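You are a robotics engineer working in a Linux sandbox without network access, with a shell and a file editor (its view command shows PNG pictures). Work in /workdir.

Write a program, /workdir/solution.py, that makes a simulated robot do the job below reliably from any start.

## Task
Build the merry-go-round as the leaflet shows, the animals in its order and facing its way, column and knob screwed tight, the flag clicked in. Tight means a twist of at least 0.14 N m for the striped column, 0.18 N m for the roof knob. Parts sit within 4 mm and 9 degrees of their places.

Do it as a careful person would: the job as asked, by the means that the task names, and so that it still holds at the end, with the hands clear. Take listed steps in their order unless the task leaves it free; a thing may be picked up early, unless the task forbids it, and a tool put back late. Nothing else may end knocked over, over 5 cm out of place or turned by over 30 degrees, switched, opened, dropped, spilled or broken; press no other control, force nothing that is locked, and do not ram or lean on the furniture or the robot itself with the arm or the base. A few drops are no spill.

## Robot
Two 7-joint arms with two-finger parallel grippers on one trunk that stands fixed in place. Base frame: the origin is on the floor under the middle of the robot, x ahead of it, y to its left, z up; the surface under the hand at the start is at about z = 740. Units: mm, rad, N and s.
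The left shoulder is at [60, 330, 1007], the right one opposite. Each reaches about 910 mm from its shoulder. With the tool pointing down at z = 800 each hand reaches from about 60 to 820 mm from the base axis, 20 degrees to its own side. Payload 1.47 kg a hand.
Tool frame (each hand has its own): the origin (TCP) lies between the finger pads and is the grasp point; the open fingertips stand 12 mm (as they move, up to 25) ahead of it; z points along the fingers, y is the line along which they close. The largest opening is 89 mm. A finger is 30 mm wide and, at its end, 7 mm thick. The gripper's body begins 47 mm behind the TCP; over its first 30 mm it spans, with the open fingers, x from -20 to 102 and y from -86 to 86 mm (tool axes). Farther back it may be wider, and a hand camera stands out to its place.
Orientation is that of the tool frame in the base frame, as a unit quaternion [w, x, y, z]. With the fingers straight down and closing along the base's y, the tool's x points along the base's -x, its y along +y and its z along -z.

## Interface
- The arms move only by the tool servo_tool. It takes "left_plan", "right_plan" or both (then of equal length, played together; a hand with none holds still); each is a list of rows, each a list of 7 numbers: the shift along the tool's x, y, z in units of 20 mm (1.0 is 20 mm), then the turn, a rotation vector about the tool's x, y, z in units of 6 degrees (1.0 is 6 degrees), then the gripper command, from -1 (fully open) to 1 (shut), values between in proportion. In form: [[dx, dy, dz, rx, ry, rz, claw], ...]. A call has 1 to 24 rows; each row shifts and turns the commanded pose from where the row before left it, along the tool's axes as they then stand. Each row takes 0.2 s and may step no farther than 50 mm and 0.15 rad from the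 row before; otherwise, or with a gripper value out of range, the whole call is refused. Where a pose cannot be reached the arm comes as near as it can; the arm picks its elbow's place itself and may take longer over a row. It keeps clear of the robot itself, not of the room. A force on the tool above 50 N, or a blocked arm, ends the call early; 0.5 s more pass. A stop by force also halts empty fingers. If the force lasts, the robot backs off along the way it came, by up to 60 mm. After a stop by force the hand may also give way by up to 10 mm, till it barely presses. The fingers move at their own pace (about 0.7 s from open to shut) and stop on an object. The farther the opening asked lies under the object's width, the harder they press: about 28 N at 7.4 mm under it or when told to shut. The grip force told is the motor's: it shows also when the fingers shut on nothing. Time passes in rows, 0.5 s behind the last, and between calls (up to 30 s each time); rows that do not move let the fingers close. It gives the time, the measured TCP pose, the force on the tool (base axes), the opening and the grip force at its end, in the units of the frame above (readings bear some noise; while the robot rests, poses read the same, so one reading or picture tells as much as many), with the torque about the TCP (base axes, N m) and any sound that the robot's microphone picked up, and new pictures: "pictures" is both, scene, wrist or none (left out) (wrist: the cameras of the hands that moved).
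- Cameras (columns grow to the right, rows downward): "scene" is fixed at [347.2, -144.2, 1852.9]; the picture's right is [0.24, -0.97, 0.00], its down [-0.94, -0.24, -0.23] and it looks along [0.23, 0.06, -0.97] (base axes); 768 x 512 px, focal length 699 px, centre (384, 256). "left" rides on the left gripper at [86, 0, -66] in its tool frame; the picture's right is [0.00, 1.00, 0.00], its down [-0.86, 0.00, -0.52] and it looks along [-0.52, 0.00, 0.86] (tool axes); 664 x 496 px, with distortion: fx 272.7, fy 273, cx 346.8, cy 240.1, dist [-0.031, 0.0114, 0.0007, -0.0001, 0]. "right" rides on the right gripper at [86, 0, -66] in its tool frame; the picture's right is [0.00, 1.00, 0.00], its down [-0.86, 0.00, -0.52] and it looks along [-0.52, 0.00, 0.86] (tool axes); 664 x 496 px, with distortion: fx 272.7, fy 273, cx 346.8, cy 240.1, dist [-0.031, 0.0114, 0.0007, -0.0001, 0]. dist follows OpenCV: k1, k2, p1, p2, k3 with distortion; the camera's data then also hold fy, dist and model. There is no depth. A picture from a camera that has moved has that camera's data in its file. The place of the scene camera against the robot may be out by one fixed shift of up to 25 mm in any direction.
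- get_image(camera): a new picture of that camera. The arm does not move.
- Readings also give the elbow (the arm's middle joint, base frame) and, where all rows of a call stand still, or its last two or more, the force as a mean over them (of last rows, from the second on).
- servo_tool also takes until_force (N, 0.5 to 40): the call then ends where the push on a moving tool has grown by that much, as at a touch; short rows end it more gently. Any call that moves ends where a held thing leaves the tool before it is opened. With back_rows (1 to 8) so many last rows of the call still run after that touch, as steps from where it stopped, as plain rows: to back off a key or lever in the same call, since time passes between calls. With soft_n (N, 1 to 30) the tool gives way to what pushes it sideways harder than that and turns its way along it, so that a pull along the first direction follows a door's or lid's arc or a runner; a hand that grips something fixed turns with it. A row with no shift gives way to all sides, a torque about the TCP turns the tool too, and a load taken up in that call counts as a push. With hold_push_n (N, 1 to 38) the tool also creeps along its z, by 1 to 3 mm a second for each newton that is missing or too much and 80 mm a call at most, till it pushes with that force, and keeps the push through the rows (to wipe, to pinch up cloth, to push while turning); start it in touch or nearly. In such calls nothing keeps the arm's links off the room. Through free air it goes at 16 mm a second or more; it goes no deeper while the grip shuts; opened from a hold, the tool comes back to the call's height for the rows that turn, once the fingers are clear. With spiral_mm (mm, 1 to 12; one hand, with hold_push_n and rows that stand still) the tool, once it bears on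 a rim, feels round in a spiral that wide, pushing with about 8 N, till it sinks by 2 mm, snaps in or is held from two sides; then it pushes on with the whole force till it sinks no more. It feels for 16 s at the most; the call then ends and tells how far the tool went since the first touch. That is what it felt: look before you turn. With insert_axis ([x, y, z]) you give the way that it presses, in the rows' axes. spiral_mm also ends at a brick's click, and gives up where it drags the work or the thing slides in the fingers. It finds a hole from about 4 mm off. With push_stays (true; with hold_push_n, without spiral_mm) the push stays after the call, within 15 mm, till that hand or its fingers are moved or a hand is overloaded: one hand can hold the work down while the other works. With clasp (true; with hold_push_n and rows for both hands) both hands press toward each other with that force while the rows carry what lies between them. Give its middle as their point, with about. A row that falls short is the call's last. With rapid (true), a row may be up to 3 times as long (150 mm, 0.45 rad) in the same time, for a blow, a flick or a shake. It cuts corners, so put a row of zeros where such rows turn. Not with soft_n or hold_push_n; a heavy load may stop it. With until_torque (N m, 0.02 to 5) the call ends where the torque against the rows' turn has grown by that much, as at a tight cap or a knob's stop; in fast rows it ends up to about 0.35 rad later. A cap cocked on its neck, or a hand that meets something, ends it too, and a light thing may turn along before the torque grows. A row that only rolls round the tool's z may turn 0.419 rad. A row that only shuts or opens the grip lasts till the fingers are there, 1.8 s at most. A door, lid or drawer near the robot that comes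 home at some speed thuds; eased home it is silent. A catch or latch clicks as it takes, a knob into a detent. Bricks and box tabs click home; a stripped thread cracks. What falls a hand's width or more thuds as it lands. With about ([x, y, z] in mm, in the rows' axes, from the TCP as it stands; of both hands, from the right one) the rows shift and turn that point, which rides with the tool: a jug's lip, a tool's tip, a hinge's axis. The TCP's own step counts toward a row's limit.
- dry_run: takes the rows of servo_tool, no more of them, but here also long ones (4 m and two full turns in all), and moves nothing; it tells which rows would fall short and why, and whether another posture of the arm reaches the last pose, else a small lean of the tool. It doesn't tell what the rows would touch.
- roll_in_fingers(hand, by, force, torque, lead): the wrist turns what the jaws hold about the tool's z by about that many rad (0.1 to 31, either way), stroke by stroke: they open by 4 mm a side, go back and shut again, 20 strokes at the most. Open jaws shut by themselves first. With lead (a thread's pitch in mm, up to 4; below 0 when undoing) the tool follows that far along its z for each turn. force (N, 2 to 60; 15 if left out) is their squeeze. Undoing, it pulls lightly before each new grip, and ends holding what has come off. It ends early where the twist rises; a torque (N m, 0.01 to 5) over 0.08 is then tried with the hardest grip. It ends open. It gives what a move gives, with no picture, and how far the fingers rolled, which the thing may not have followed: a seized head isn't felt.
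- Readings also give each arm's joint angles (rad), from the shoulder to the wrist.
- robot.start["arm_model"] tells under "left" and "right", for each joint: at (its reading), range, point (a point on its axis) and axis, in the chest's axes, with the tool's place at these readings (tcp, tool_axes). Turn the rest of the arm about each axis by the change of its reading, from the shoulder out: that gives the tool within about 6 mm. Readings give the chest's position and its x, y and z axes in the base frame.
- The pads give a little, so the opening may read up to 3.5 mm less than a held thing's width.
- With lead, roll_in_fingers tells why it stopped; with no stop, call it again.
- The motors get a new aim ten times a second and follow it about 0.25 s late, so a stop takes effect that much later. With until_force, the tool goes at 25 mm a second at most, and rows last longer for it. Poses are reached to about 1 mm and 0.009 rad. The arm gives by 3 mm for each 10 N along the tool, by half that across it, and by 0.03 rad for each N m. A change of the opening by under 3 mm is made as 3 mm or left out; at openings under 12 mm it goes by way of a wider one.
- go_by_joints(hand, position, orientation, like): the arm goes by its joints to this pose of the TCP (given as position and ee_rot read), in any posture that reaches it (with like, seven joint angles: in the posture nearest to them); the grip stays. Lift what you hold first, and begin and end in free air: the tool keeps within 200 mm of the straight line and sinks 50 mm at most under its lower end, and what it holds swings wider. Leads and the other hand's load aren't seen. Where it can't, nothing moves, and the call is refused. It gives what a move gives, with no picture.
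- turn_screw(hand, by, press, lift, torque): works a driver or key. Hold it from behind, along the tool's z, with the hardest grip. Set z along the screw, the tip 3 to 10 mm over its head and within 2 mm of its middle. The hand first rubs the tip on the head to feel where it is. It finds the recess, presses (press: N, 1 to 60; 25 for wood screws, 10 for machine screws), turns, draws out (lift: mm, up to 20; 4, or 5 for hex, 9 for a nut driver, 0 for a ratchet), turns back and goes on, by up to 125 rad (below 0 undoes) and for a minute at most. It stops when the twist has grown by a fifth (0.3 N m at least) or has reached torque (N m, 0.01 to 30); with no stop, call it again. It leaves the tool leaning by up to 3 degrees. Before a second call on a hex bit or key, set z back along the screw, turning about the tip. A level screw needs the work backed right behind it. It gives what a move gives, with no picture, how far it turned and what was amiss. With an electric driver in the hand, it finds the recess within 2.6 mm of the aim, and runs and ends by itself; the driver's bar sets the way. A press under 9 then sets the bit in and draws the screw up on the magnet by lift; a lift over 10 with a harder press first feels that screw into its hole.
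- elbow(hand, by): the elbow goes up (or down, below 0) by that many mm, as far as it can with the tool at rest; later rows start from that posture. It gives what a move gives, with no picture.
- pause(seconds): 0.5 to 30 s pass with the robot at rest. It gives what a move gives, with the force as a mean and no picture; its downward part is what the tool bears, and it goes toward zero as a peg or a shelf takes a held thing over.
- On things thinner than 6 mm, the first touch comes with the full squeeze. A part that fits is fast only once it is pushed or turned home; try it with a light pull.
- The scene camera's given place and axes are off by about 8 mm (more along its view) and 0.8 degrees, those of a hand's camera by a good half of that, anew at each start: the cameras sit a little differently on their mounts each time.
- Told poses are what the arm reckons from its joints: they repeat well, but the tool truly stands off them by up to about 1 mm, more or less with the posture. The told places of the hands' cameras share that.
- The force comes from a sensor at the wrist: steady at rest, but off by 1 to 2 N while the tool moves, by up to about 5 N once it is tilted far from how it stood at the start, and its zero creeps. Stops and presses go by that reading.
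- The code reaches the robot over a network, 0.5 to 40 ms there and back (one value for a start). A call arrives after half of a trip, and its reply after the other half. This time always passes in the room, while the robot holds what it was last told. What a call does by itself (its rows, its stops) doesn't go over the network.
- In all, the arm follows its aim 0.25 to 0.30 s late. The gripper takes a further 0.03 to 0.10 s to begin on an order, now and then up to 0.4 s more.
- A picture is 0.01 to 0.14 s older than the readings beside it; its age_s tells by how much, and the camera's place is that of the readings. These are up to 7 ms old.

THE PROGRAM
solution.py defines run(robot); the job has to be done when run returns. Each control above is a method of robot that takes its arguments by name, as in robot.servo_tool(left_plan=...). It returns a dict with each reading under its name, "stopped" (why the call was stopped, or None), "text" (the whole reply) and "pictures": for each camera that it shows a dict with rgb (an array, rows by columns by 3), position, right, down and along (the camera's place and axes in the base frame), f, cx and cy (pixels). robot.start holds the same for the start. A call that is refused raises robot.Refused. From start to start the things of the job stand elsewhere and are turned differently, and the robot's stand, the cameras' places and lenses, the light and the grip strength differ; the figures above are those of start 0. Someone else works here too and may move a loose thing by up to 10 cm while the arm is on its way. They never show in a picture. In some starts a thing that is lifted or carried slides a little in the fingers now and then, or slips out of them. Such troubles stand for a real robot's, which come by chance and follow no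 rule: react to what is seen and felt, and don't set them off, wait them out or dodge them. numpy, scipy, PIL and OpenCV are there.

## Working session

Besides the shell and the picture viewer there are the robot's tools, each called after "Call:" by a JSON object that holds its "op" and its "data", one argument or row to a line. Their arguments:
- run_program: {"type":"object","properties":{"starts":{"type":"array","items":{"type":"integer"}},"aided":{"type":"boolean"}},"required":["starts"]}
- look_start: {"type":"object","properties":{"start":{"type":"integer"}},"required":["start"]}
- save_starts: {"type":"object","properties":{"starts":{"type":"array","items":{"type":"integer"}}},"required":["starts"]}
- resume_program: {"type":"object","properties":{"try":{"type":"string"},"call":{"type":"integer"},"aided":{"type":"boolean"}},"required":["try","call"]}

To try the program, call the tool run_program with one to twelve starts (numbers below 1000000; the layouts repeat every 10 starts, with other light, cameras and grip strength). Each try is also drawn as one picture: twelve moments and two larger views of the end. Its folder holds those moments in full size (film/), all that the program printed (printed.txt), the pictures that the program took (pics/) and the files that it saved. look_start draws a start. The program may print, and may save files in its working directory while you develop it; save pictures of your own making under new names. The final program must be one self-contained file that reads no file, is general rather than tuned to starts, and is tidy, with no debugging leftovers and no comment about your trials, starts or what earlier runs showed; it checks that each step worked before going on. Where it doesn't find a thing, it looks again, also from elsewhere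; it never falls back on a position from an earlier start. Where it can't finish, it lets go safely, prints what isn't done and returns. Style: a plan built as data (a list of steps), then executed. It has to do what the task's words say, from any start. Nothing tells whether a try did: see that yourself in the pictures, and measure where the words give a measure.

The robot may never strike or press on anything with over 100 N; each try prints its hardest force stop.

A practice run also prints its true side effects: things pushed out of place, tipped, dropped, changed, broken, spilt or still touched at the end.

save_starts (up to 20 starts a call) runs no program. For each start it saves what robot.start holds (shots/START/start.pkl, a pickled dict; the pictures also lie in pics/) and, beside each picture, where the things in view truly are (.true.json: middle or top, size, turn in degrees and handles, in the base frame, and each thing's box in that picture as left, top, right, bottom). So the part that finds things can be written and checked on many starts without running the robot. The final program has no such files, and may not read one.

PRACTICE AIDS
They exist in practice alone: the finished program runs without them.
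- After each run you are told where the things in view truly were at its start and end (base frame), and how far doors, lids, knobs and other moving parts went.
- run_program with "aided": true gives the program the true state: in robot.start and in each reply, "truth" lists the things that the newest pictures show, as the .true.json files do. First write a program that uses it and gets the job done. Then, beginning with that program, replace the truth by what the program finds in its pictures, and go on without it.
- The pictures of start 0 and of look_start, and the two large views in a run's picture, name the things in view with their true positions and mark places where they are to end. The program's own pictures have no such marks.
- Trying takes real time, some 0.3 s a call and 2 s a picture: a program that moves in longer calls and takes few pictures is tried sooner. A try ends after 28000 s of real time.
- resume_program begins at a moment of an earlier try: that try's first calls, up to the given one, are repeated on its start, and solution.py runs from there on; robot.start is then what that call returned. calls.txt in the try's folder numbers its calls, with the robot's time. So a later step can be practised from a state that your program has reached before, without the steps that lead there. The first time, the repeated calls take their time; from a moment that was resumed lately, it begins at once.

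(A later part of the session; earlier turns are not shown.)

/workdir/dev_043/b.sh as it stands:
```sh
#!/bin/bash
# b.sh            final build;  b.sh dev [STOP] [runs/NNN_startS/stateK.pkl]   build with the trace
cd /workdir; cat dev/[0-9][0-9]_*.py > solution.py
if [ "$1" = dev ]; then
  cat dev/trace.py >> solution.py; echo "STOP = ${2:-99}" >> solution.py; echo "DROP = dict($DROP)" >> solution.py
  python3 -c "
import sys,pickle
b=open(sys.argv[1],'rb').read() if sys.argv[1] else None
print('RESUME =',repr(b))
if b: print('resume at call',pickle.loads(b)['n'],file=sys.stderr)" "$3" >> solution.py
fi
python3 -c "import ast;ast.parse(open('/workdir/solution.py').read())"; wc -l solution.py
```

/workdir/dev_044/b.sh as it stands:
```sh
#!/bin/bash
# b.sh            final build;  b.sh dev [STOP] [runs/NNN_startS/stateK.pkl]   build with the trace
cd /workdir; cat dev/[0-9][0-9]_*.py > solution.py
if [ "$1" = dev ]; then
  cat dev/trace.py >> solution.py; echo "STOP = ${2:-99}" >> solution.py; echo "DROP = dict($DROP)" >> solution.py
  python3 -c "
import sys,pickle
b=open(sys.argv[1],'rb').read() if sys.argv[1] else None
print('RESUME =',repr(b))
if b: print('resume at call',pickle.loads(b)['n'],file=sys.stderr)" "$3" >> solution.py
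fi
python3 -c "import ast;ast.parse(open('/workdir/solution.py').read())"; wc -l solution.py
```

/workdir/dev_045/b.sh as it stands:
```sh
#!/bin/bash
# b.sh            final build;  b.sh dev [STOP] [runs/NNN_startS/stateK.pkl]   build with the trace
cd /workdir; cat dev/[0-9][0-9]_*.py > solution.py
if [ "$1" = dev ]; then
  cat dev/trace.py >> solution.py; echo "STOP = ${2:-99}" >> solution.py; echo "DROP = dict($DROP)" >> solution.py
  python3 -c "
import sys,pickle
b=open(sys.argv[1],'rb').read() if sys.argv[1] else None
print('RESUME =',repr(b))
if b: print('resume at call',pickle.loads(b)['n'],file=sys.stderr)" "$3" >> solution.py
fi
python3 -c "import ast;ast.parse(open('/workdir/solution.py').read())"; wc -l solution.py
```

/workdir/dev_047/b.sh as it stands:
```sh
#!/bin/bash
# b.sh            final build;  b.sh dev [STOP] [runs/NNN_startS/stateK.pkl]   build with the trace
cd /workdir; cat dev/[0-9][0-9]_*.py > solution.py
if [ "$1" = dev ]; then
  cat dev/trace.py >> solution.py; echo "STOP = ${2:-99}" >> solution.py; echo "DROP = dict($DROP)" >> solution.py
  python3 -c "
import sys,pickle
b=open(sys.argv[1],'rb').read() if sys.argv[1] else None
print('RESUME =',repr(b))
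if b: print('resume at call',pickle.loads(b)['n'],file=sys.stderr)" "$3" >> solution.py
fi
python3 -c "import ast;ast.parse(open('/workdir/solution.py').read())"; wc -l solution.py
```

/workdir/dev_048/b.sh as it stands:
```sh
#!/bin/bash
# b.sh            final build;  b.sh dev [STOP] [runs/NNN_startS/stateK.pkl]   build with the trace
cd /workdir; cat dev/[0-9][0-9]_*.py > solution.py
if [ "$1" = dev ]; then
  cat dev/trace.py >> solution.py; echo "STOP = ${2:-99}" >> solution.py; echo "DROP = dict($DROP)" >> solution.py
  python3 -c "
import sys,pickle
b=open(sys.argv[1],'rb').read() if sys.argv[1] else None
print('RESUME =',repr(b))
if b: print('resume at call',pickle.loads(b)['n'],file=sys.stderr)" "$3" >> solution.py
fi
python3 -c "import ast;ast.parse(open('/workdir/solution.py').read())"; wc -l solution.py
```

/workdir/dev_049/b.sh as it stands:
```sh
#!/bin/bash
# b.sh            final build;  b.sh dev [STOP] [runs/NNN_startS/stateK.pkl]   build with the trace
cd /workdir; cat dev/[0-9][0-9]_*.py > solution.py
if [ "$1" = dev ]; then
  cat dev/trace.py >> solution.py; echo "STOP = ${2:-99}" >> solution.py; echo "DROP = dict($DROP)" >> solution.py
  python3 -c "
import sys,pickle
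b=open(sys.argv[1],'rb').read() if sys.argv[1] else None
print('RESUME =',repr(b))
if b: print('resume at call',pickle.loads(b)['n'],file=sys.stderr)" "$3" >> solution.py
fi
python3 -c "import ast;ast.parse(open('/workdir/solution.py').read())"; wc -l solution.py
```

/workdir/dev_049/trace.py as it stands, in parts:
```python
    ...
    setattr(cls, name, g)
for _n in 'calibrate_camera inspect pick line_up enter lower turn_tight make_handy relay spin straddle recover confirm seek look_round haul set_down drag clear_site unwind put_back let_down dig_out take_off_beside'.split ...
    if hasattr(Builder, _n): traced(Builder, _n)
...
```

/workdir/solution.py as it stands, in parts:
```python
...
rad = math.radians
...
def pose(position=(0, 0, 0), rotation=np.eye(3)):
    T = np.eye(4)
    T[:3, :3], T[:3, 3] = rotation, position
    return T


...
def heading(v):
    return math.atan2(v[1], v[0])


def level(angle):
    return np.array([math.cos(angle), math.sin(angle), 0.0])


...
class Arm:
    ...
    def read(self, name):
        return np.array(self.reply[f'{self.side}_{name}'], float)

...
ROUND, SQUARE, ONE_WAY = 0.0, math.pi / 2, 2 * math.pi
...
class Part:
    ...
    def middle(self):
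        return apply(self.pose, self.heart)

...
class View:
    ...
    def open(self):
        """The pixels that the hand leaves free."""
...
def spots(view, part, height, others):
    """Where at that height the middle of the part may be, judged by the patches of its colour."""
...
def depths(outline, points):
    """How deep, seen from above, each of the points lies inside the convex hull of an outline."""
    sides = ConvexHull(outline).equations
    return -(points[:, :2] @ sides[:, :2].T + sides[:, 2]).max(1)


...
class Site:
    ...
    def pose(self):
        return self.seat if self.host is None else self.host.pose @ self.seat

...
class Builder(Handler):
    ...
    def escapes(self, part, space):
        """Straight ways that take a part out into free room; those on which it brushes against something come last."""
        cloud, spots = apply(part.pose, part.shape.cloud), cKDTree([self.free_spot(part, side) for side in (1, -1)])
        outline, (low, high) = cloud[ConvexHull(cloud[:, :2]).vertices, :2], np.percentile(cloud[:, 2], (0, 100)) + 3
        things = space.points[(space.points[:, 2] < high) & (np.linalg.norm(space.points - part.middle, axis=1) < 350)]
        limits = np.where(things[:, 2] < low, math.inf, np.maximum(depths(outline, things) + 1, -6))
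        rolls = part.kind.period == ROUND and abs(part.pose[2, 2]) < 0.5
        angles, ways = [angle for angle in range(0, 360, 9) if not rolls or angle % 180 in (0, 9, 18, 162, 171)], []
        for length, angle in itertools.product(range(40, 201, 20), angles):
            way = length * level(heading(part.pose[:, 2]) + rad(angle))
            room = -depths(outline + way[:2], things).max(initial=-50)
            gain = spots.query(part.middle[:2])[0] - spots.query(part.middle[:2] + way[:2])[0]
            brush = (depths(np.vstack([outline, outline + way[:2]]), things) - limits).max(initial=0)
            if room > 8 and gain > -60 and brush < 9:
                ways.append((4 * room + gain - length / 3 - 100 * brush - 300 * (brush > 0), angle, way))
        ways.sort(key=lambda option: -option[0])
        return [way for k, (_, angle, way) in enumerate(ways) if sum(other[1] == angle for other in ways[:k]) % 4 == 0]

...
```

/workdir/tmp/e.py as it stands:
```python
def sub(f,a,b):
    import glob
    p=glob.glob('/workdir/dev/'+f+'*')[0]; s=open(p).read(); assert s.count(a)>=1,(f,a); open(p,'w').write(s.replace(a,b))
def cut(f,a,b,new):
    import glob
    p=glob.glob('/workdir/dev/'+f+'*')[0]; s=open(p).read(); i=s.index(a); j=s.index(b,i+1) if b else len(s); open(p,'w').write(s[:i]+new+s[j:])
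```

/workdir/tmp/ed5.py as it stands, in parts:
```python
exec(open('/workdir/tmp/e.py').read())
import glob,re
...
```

```bash
cd /workdir && sed -i "s/'calibrate_camera inspect pick/'roll_flat make_room calibrate_camera inspect pick/; s/+ 1100$/+ 1500/" dev/trace.py && python3 tmp/st.py 049_start166 427 5 && dev/b.sh dev 8 tmp/state.pkl
```

```text
2771 solution.pyresume at call 427
```

Call:
{"op": "resume_program", "data": {
  "try": "049_start166",
  "call": 427,
  "aided": true
}}

```text
start 166: the program ran to its end; ended at 1671 s after 374 calls; force stops 0; side effects: none; picture: runs/050_start166/film.png
truly, at the start (base frame, mm): merry-go-round base middle [517.0, -13.0, 783.0], turned 0.0 degrees; bearing ring middle [800.0, -312.0, 744.0], turned -166.0 degrees; round platform middle [419.0, 234.0, 756.0], turned 68.0 degrees; square pole middle [736.0, 231.0, 805.0], turned -87.0 degrees; wooden pony middle [480.0, 455.0, 773.0], turned 100.0 degrees; square pole middle [740.0, 176.0, 805.0], turned -87.0 degrees; wooden elephant middle [560.0, 418.0, 770.0], turned -122.0 degrees; square pole middle [743.0, 121.0, 805.0], turned -87.0 degrees; wooden rabbit middle [665.0, 144.0, 774.0], turned 108.0 degrees; square pole middle [746.0, 66.0, 805.0], turned -87.0 degrees; wooden lion middle [716.0, 326.0, 768.0], turned -29.0 degrees; striped roof middle [550.0, -263.0, 763.0], turned -110.0 degrees; crown ring middle [380.0, -336.0, 744.0], turned 64.0 degrees; striped column middle [827.0, -462.0, 756.0], turned 10.0 degrees; roof knob middle [713.0, -238.0, 753.0], turned 169.0 degrees; peg flag middle [744.0, -133.0, 745.0], turned -40.0 degrees
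truly, at the end (base frame, mm): merry-go-round base middle [515.0, -13.0, 783.0], turned 1.0 degrees; round platform middle [515.0, -13.0, 796.0], turned 9.0 degrees; square pole middle [580.0, -2.0, 840.0], turned -171.0 degrees; wooden pony middle [525.0, -79.0, 842.0], turned 9.0 degrees; square pole middle [525.0, -78.0, 840.0], turned -171.0 degrees; wooden elephant middle [560.0, 418.0, 770.0], turned -122.0 degrees; square pole middle [504.0, 52.0, 840.0], turned -81.0 degrees; wooden rabbit middle [381.0, 199.0, 774.0], turned 64.0 degrees; square pole middle [450.0, -24.0, 840.0], turned -81.0 degrees; wooden lion middle [716.0, 326.0, 768.0], turned -29.0 degrees; striped roof middle [550.0, -263.0, 763.0], turned -110.0 degrees; crown ring middle [380.0, -336.0, 744.0], turned 64.0 degrees; striped column middle [515.0, -13.0, 891.0], turned 129.0 degrees; roof knob middle [713.0, -238.0, 753.0], turned 169.0 degrees; peg flag middle [744.0, -133.0, 745.0], turned -40.0 degrees; pole holder middle [742.0, 121.0, 751.0], turned -87.0 degrees
Trouble: the fingers did not get hold of the pole
```

```bash
cd /workdir && grep -v -E 'dry|elbow|lookout|track_toy|look_round|track_upright|sink' runs/050_start166/log.txt | cut -c1-170 | head -70; python3 tmp/st.py 049_start162 415 6 && dev/b.sh dev 7 tmp/state.pkl
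```

```text
 427 clear_site
 427 == step 5 pole t=810.1 cpu=1 pics=0
 427 arrange [6] pole -> 6.2 L (10, 180, 91, 0, 0) site(platform,2) spin 0 
 427 pick L pole (10, 180, 91, 0, 0)
 432  relocate v432 pole -> True pole off [ 2.8 -2.3 -0.2] yaw 4 tilt 91/92.9
 434  relocate v434 pole -> True pole off [ 4.  -1.9 -0.2] yaw 2 tilt 91/92.9
 438  roll_flat L
 441   servo l [579.2 109.5 776.2] F [ 0.1 -0.4  0.7] gap 0.0 stopped in row 18 (left hand): touch
 442   servo l [579.8 109.2 775.6] F [ 0.8 -1.   3. ] gap 0.0 
 444  !! Trouble the fingers did not get hold of the pole
 444 recover
 446 seek pole
 457  discover [3] -> None ([], [('pole off [-0.1 -0.8  0.1] yaw 0 tilt 93/92.9', array([598., 144., 748.]))])
 470  discover [3] -> None ([], [('pole off [ 0.  -1.  -0.2] yaw 1 tilt 93/92.9', array([598., 144., 748.]))])
 470 arrange [6] pole -> 7.1 R (10, 180, 91, 0, 0) site(platform,0) spin 0 
 470 pick R pole (10, 180, 91, 0, 0)
 481  relocate v481 pole -> True pole off [-0.8  1.1 -0.2] yaw 0 tilt 93/92.9
 483  relocate v483 pole -> True pole off [-0.9  0.7 -0.2] yaw 0 tilt 93/92.9
 487 line_up R site(platform,0)
 488  track_load v488 -> (0.70,0.00) pole off [-0.5  0.5 -0.3] yaw 3 tilt 93/92.7
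 496  track_load v496 -> (0.30,0.00) pole off [0.3 1.3 0.7] yaw 2 tilt 1/0.5
 502  track_load v502 -> (0.56,0.00) pole off [0.4 1.6 0.7] yaw 1 tilt 0/0.3
 502 enter R site(platform,0) pole
 506 lower R site(platform,0)
 507   servo r [529.  -99.3 880. ] F [0.4 1.2 0.3] gap 9.9 stopped in row 6 (right hand): touch
 508 servo r [529.  -99.3 879.9] F [ 0.6  0.9 -0.9] gap 18.0 
 509 confirm R pole
 510 == step 6 pole t=1141.1 cpu=98 pics=14
 510 arrange [3] pole -> inf None None None spin 0 
 510 make_handy pole inf
 510  relay pole [  0   0 751]z[-10   0   0]x[ 0  0 10] inf
 510  relay pole [700 110 750]z[  1 -10  -1]x[ 0 -1 10] inf [  0   0 751]z[-10   0   0]x[ 0  0 10]
 510  relay pole [  0   0 751]z[-10   0   0]x[ 0  0 10] inf [  0   0 751]z[-10   0   0]x[ 0  0 10]
 510  make_room pole
 510   relay rabbit [665 144 741]z[ 0  0 10]x[-3  9  0] inf
 510    pick L rabbit (20, 180, 18, 0, 0)
 518     relocate v518 rabbit -> True rabbit off [ 0.  -0.6  0.2] yaw -0 tilt 0/0.1
 520     relocate v520 rabbit -> True rabbit off [-0.2 -0.4  0.3] yaw -1 tilt 0/0.1
 524    set_down L site(None,None)
 524     line_up L site(None,None)
 525      track_load v525 -> (0.54,0.01) rabbit off [-0.2 -0.5  0.3] yaw -0 tilt 0/0.4
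 529      track_load v529 -> (0.94,0.00) rabbit off [-0.8 -0.2  1.5] yaw -0 tilt 0/0.5
 530     lower L site(None,None)
 531       servo l [383.4 204.7 788.3] F [-0.2  0.2  0. ] gap 20.1 stopped in row 11 (left hand): touch
 532     servo l [383.4 204.7 788.2] F [ 0.2  0.  -0.4] gap 30.4 
 533 arrange [3] pole -> inf None None None spin 0 
 533 make_handy pole inf
 533  relay pole [  0   0 751]z[-10   0   0]x[ 0  0 10] inf
 533  relay pole [700 110 750]z[  1 -10  -1]x[ 0 -1 10] inf [  0   0 751]z[-10   0   0]x[ 0  0 10]
 533  relay pole [  0   0 751]z[-10   0   0]x[ 0  0 10] inf [  0   0 751]z[-10   0   0]x[ 0  0 10]
 533  make_room pole
 533  haul pole
 533   drag L pole ('press',) [-157.6  123.2    0. ]
 539    relocate v539 pole -> True pole off [ 1.7 -0.3 -0.9] yaw -1 tilt 92/92.9
 541    relocate v541 pole -> True pole off [ 1.5 -0.4 -0.6] yaw -0 tilt 92/92.9
 544    servo l [702.7  89.4 782.4] F [-0.2 -0.5  0.7] gap 0.0 stopped in row 8 (left hand): touch
 545    servo l [702.7  89.1 782.4] F [-0.3  0.1  2.8] gap 0.0 
 550 seek pole
 563  discover [3] -> None ([], [('pole off [ 0.  -0.6 -0.1] yaw 3 tilt 92/92.9', array([699.,  53., 748.]))])
 575  discover [3] -> None ([], [('pole off [ 1.2 -0.8  0.3] yaw 1 tilt 92/92.8', array([700.,  53., 748.]))])
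 575 arrange [3] pole -> inf None None None spin 0 
 575 make_handy pole inf
 575  relay pole [  0   0 751]z[-10   0   0]x[ 0  0 10] inf
 575  relay pole [696 110 751]z[  1 -10   0]x[ 0  0 10] inf [  0   0 751]z[-10   0   0]x[ 0  0 10]
 575  relay pole [  0   0 751]z[-10   0   0]x[ 0  0 10] inf [  0   0 751]z[-10   0   0]x[ 0  0 10]
 575  make_room pole
 575  haul pole
 575   drag R pole ('press',) [-128.9  152.9    0. ]
 585    relocate v585 pole -> True pole off [-1.4  0.3  0.4] yaw 1 tilt 92/92.8
 587    relocate v587 pole -> True pole off [-1.   0.1  0.5] yaw 1 tilt 92/92.8
2771 solution.pyresume at call 415
```

Call:
{"op": "resume_program", "data": {
  "try": "049_start162",
  "call": 415,
  "aided": true
}}

```text
start 162: the program ran to its end; ended at 978 s after 75 calls; force stops 0; side effects: none; picture: runs/051_start162/film.png
truly, at the start (base frame, mm): merry-go-round base middle [590.0, -30.0, 783.0], turned -90.0 degrees; bearing ring middle [397.0, -479.0, 744.0], turned -77.0 degrees; round platform middle [441.0, 199.0, 756.0], turned 76.0 degrees; square pole middle [737.0, 344.0, 805.0], turned -86.0 degrees; wooden pony middle [339.0, 419.0, 773.0], turned 170.0 degrees; square pole middle [741.0, 290.0, 805.0], turned -86.0 degrees; wooden elephant middle [455.0, 372.0, 770.0], turned -151.0 degrees; square pole middle [745.0, 235.0, 805.0], turned -86.0 degrees; wooden rabbit middle [624.0, 416.0, 774.0], turned -179.0 degrees; square pole middle [748.0, 180.0, 805.0], turned -86.0 degrees; wooden lion middle [642.0, 118.0, 768.0], turned -161.0 degrees; striped roof middle [455.0, -274.0, 763.0], turned -113.0 degrees; crown ring middle [496.0, -504.0, 744.0], turned -100.0 degrees; striped column middle [720.0, -510.0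, 756.0], turned 16.0 degrees; roof knob middle [758.0, -280.0, 753.0], turned 30.0 degrees; peg flag middle [610.0, -253.0, 745.0], turned -82.0 degrees
truly, at the end (base frame, mm): merry-go-round base middle [588.0, -30.0, 783.0], turned -95.0 degrees; round platform middle [588.0, -29.0, 796.0], turned 74.0 degrees; square pole middle [571.0, -93.0, 840.0], turned -106.0 degrees; wooden pony middle [339.0, 419.0, 773.0], turned 170.0 degrees; square pole middle [606.0, 34.0, 840.0], turned 73.0 degrees; wooden elephant middle [455.0, 372.0, 770.0], turned -151.0 degrees; square pole middle [652.0, -46.0, 840.0], turned 74.0 degrees; wooden rabbit middle [624.0, 416.0, 774.0], turned -179.0 degrees; square pole middle [525.0, -12.0, 840.0], turned -106.0 degrees; wooden lion middle [380.0, 120.0, 768.0], turned 108.0 degrees; striped roof middle [455.0, -274.0, 763.0], turned -113.0 degrees; crown ring middle [496.0, -504.0, 744.0], turned -100.0 degrees; striped column middle [588.0, -30.0, 891.0], turned -62.0 degrees; roof knob middle [758.0, -280.0, 753.0], turned 30.0 degrees; peg flag middle [610.0, -253.0, 745.0], turned -82.0 degrees; pole holder middle [743.0, 235.0, 751.0], turned -87.0 degrees
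```

```bash
cd /workdir && awk '$1>=585' runs/050_start166/log.txt | grep -v -E 'dry|elbow|lookout|track_toy|look_round|track_upright|sink|relay|track_load' | cut -c1-170 | head -40; export OMP_NUM_THREADS=1; python3 tmp/w.py 050_start166 541 587
```

```text
 585    relocate v585 pole -> True pole off [-1.4  0.3  0.4] yaw 1 tilt 92/92.8
 587    relocate v587 pole -> True pole off [-1.   0.1  0.5] yaw 1 tilt 92/92.8
 590    servo r [697.9  61.  784.4] F [ 0.6 -0.3 -0.3] gap 0.0 stopped in row 11 (right hand): touch
 591    servo r [698.4  60.9 784. ] F [ 1.  -0.2  1.9] gap 0.0 
 593    servo r [568.7 213.9 781.8] F [ 0.5  0.  -1.1] gap 0.0 the right forearm leant on something, up to 5 N
 594    servo r [567.7 214.3 789.4] F [ 0.5  0.  -1.2] gap 0.0 the right forearm leant on something, up to 4 N
 596    servo r [567.9 195.7 830.2] F [ 0.4  0.2 -1. ] gap 8.1 the right forearm leant on something, up to 6 N
 596 seek pole
 612  discover [3] -> None ([], [('pole off [-0.4 -0.5 -0. ] yaw 4 tilt 92/92.9', array([690.,  63., 748.]))])
 626  discover [3] -> None ([], [('pole off [ 0.8 -1.4 -1. ] yaw 5 tilt 92/92.9', array([691.,  63., 747.]))])
 626 arrange [3] pole -> 6.3 L (10, 180, 91, 0, 0) site(platform,2) spin 0 
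 626 pick L pole (10, 180, 91, 0, 0)
 631  relocate v631 pole -> True pole off [ 1.4 -0.5 -1.1] yaw 4 tilt 92/92.9
 633  relocate v633 pole -> True pole off [ 1.8  0.5 -1.3] yaw 4 tilt 92/93.0
 637 line_up L site(platform,2)
 638  ?? SLID pole [ 0.9 -0.1 -2.6] down is [ 0. -0.  1.] tilt 89
 647 enter L site(platform,2) pole
 650   servo l [505.3  74.  890.7] F [ 4.2 -1.2  0. ] gap 9.9 stopped in row 3 (left hand): touch
 651   servo l [505.4  74.1 890.3] F [3.2 0.5 5.8] gap 9.9 
 653   servo l [505.   74.8 890.4] F [ 4.5 -0.8 -0.3] gap 9.9 stopped in row 4 (left hand): touch
 654   servo l [504.9  75.2 890. ] F [3.4 0.4 5.6] gap 9.9 
 656   servo l [504.4  75.4 890.2] F [ 4.6 -0.7 -0.3] gap 9.9 stopped in row 5 (left hand): touch
 657   servo l [504.6  75.6 890.2] F [3.6 0.6 5. ] gap 9.9 
 659   servo l [504.5  76.6 890.2] F [ 4.1 -1.1 -0.3] gap 9.9 stopped in row 4 (left hand): touch
 660   servo l [504.7  76.8 889.8] F [3.2 0.5 5.3] gap 9.9 
 662   servo l [504.1  77.4 890.1] F [ 4.3 -1.2 -0.4] gap 9.9 stopped in row 4 (left hand): touch
 663   servo l [504.2  77.7 889.6] F [3.  0.6 5.5] gap 9.9 
 668   servo l [504.2  73.5 890.6] F [ 4.3 -0.6  0.1] gap 9.9 stopped in row 3 (left hand): touch
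 669   servo l [504.1  73.9 890.1] F [3.1 1.8 6.2] gap 9.9 
 671   servo l [503.5  73.8 890.3] F [ 4.3 -0.4 -0.4] gap 9.9 stopped in row 4 (left hand): touch
 672   servo l [503.7  73.9 890. ] F [3.  1.1 5.2] gap 9.9 
 674   servo l [502.9  74.8 890.2] F [ 4.2 -0.8 -0.2] gap 9.9 stopped in row 4 (left hand): touch
 675   servo l [503.2  75.  889.9] F [2.9 0.8 5.4] gap 9.9 
 677   servo l [502.2  75.3 889.7] F [ 4.4 -1.2 -0.1] gap 9.9 stopped in row 4 (left hand): touch
 678   servo l [502.4  75.5 889.5] F [3.1 0.6 5.9] gap 9.9 
 680   servo l [501.8  76.4 889.8] F [ 4.4 -1.2 -0.1] gap 9.9 stopped in row 4 (left hand): touch
 681   servo l [501.9  76.7 889.6] F [3.4 0.4 5.5] gap 9.9 
 685   servo l [506.   73.8 890.7] F [ 4.2 -0.4  0.5] gap 9.9 stopped in row 3 (left hand): touch
 686   servo l [506.1  73.7 890.1] F [3.4 1.9 6.3] gap 9.9 
 688   servo l [505.2  74.6 890.4] F [ 4.5 -0.9 -0.5] gap 9.9 stopped in row 4 (left hand): touch
```

View /workdir/tmp/a.png

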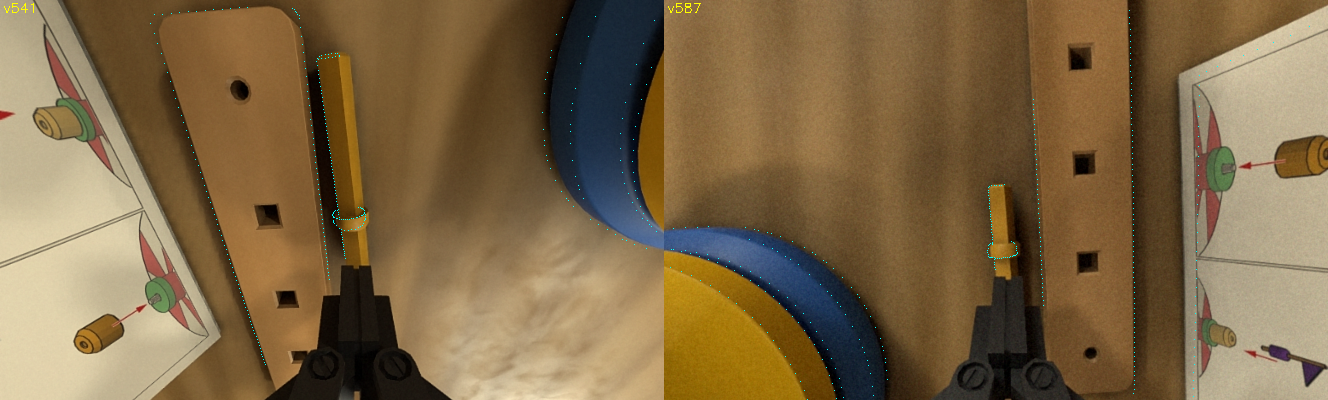

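```bash
cd /workdir && python3 - <<'E'
exec(open('/workdir/tmp/e.py').read())
cut('80',"""        rolls = part.kind.period == ROUND and abs""","""        ways.sort(key""","""        rolls, ways = part.kind.period != ONE_WAY and abs(part.pose[2, 2]) < 0.5, []
        for length, angle in itertools.product(range(40, 201, 20), range(0, 360, 9)):
            way, rolling = length * level(heading(part.pose[:, 2]) + rad(angle)), rolls and 18 < angle % 180 < 162
            room = -depths(outline + way[:2], things).max(initial=-50)
            gain = spots.query(part.middle[:2])[0] - spots.query(part.middle[:2] + way[:2])[0]
            brush = (depths(np.vstack([outline, outline + way[:2]]), things) - limits).max(initial=0)
            if room > 8 and gain > -60 and brush < 9 and not (rolling and part.kind.period == ROUND):
                ways.append((4 * room + gain - length / 3 - 100 * brush - 300 * (brush > 0) - 400 * rolling, angle, way))
""")
sub('80',"""                ways.append((4 * room + gain - length / 3 - 100 * brush - 300 * (brush > 0) - 400 * rolling, angle, way))""","""                risk = 100 * brush + 300 * (brush > 0) + 400 * rolling
                ways.append((4 * room + gain - length / 3 - risk, angle, way))""")
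sub('80',"those on which it brushes against something come last","those on which it rolls or brushes a thing come last")
E
export OMP_NUM_THREADS=1; dev/b.sh; awk 'length>120' solution.py; cat tmp/two.sh; timeout 560 tmp/two.sh fd 740 751 2>&1 | tail -14 | cut -c1-200
```

```text
2601 solution.py
#!/bin/bash
# two.sh MODE first last
cd /workdir; export OMP_NUM_THREADS=1
(timeout ${T:-560} python3 tmp/sim.py $1 $(seq $2 2 $3) > tmp/o1.txt 2>&1 &  timeout ${T:-560} python3 tmp/sim.py $1 $(seq $(($2+1)) 2 $3) > tmp/o2.txt 2>&1; wait); cat tmp/o1.txt tmp/o2.txt | cut -c1-${W:-330}
740 ok {'DROP': 9, 'relay True': 7, 'spin': 3, 'MSG': 9} worst inf rows 6065 96s
742 ok {'DROP': 5, 'relay True': 5, 'spin': 2, 'MSG': 5} worst inf rows 4606 72s
744 ok {'DROP': 6, 'relay True': 4, 'haul True': 1, 'spin': 1, 'MSG': 6} worst inf rows 5098 80s
746 ok {'DROP': 7, 'relay True': 5, 'spin': 4, 'MSG': 7} worst inf rows 5264 86s
748 ok {'DROP': 9, 'relay True': 6, 'haul True': 4, 'spin': 2, 'swing': 4, 'MSG': 9} worst inf rows 7075 116s
750 ok {'DROP': 7, 'relay True': 4, 'haul True': 2, 'spin': 1, 'MSG': 7} worst inf rows 5407 96s
741 ok {'DROP': 8, 'relay True': 2, 'swing': 5, 'MSG': 8} worst inf rows 4824 71s
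743 ok {'DROP': 8, 'relay True': 4, 'spin': 3, 'MSG': 8} worst inf rows 5349 82s
745 ok {'DROP': 5, 'relay True': 1, 'spin': 1, 'swing': 8, 'SHORT': 1, 'MSG': 5} worst 6.4 rows 4000 61s
747 ok {'DROP': 7, 'relay True': 2, 'spin': 6, 'MSG': 7} worst inf rows 5060 70s
749 ok {'DROP': 7, 'relay True': 5, 'spin': 3, 'MSG': 7} worst inf rows 5463 85s
751 ok {'DROP': 9, 'relay True': 3, 'haul True': 1, 'spin': 2, 'swing': 5, 'MSG': 9} worst inf rows 5695 86s
```

```bash
cd /workdir && DROP='L0="pole,knob,flag",L1="pole,column,knob",L2="pole,elephant,flag",L3="pole,pole,knob",L4="pole,roof,flag",L5="pole,lion,knob",L6="column,pole,flag",L7="pole,pony,knob",L8="pole,pole,flag",L9="pole,roof,knob"' dev/b.sh dev && rm -rf dev_052 && cp -r dev dev_052; df -h /workdir | tail -1
```

```text
2771 solution.py
/dev/vda        252G   26G   56G  32% /
```

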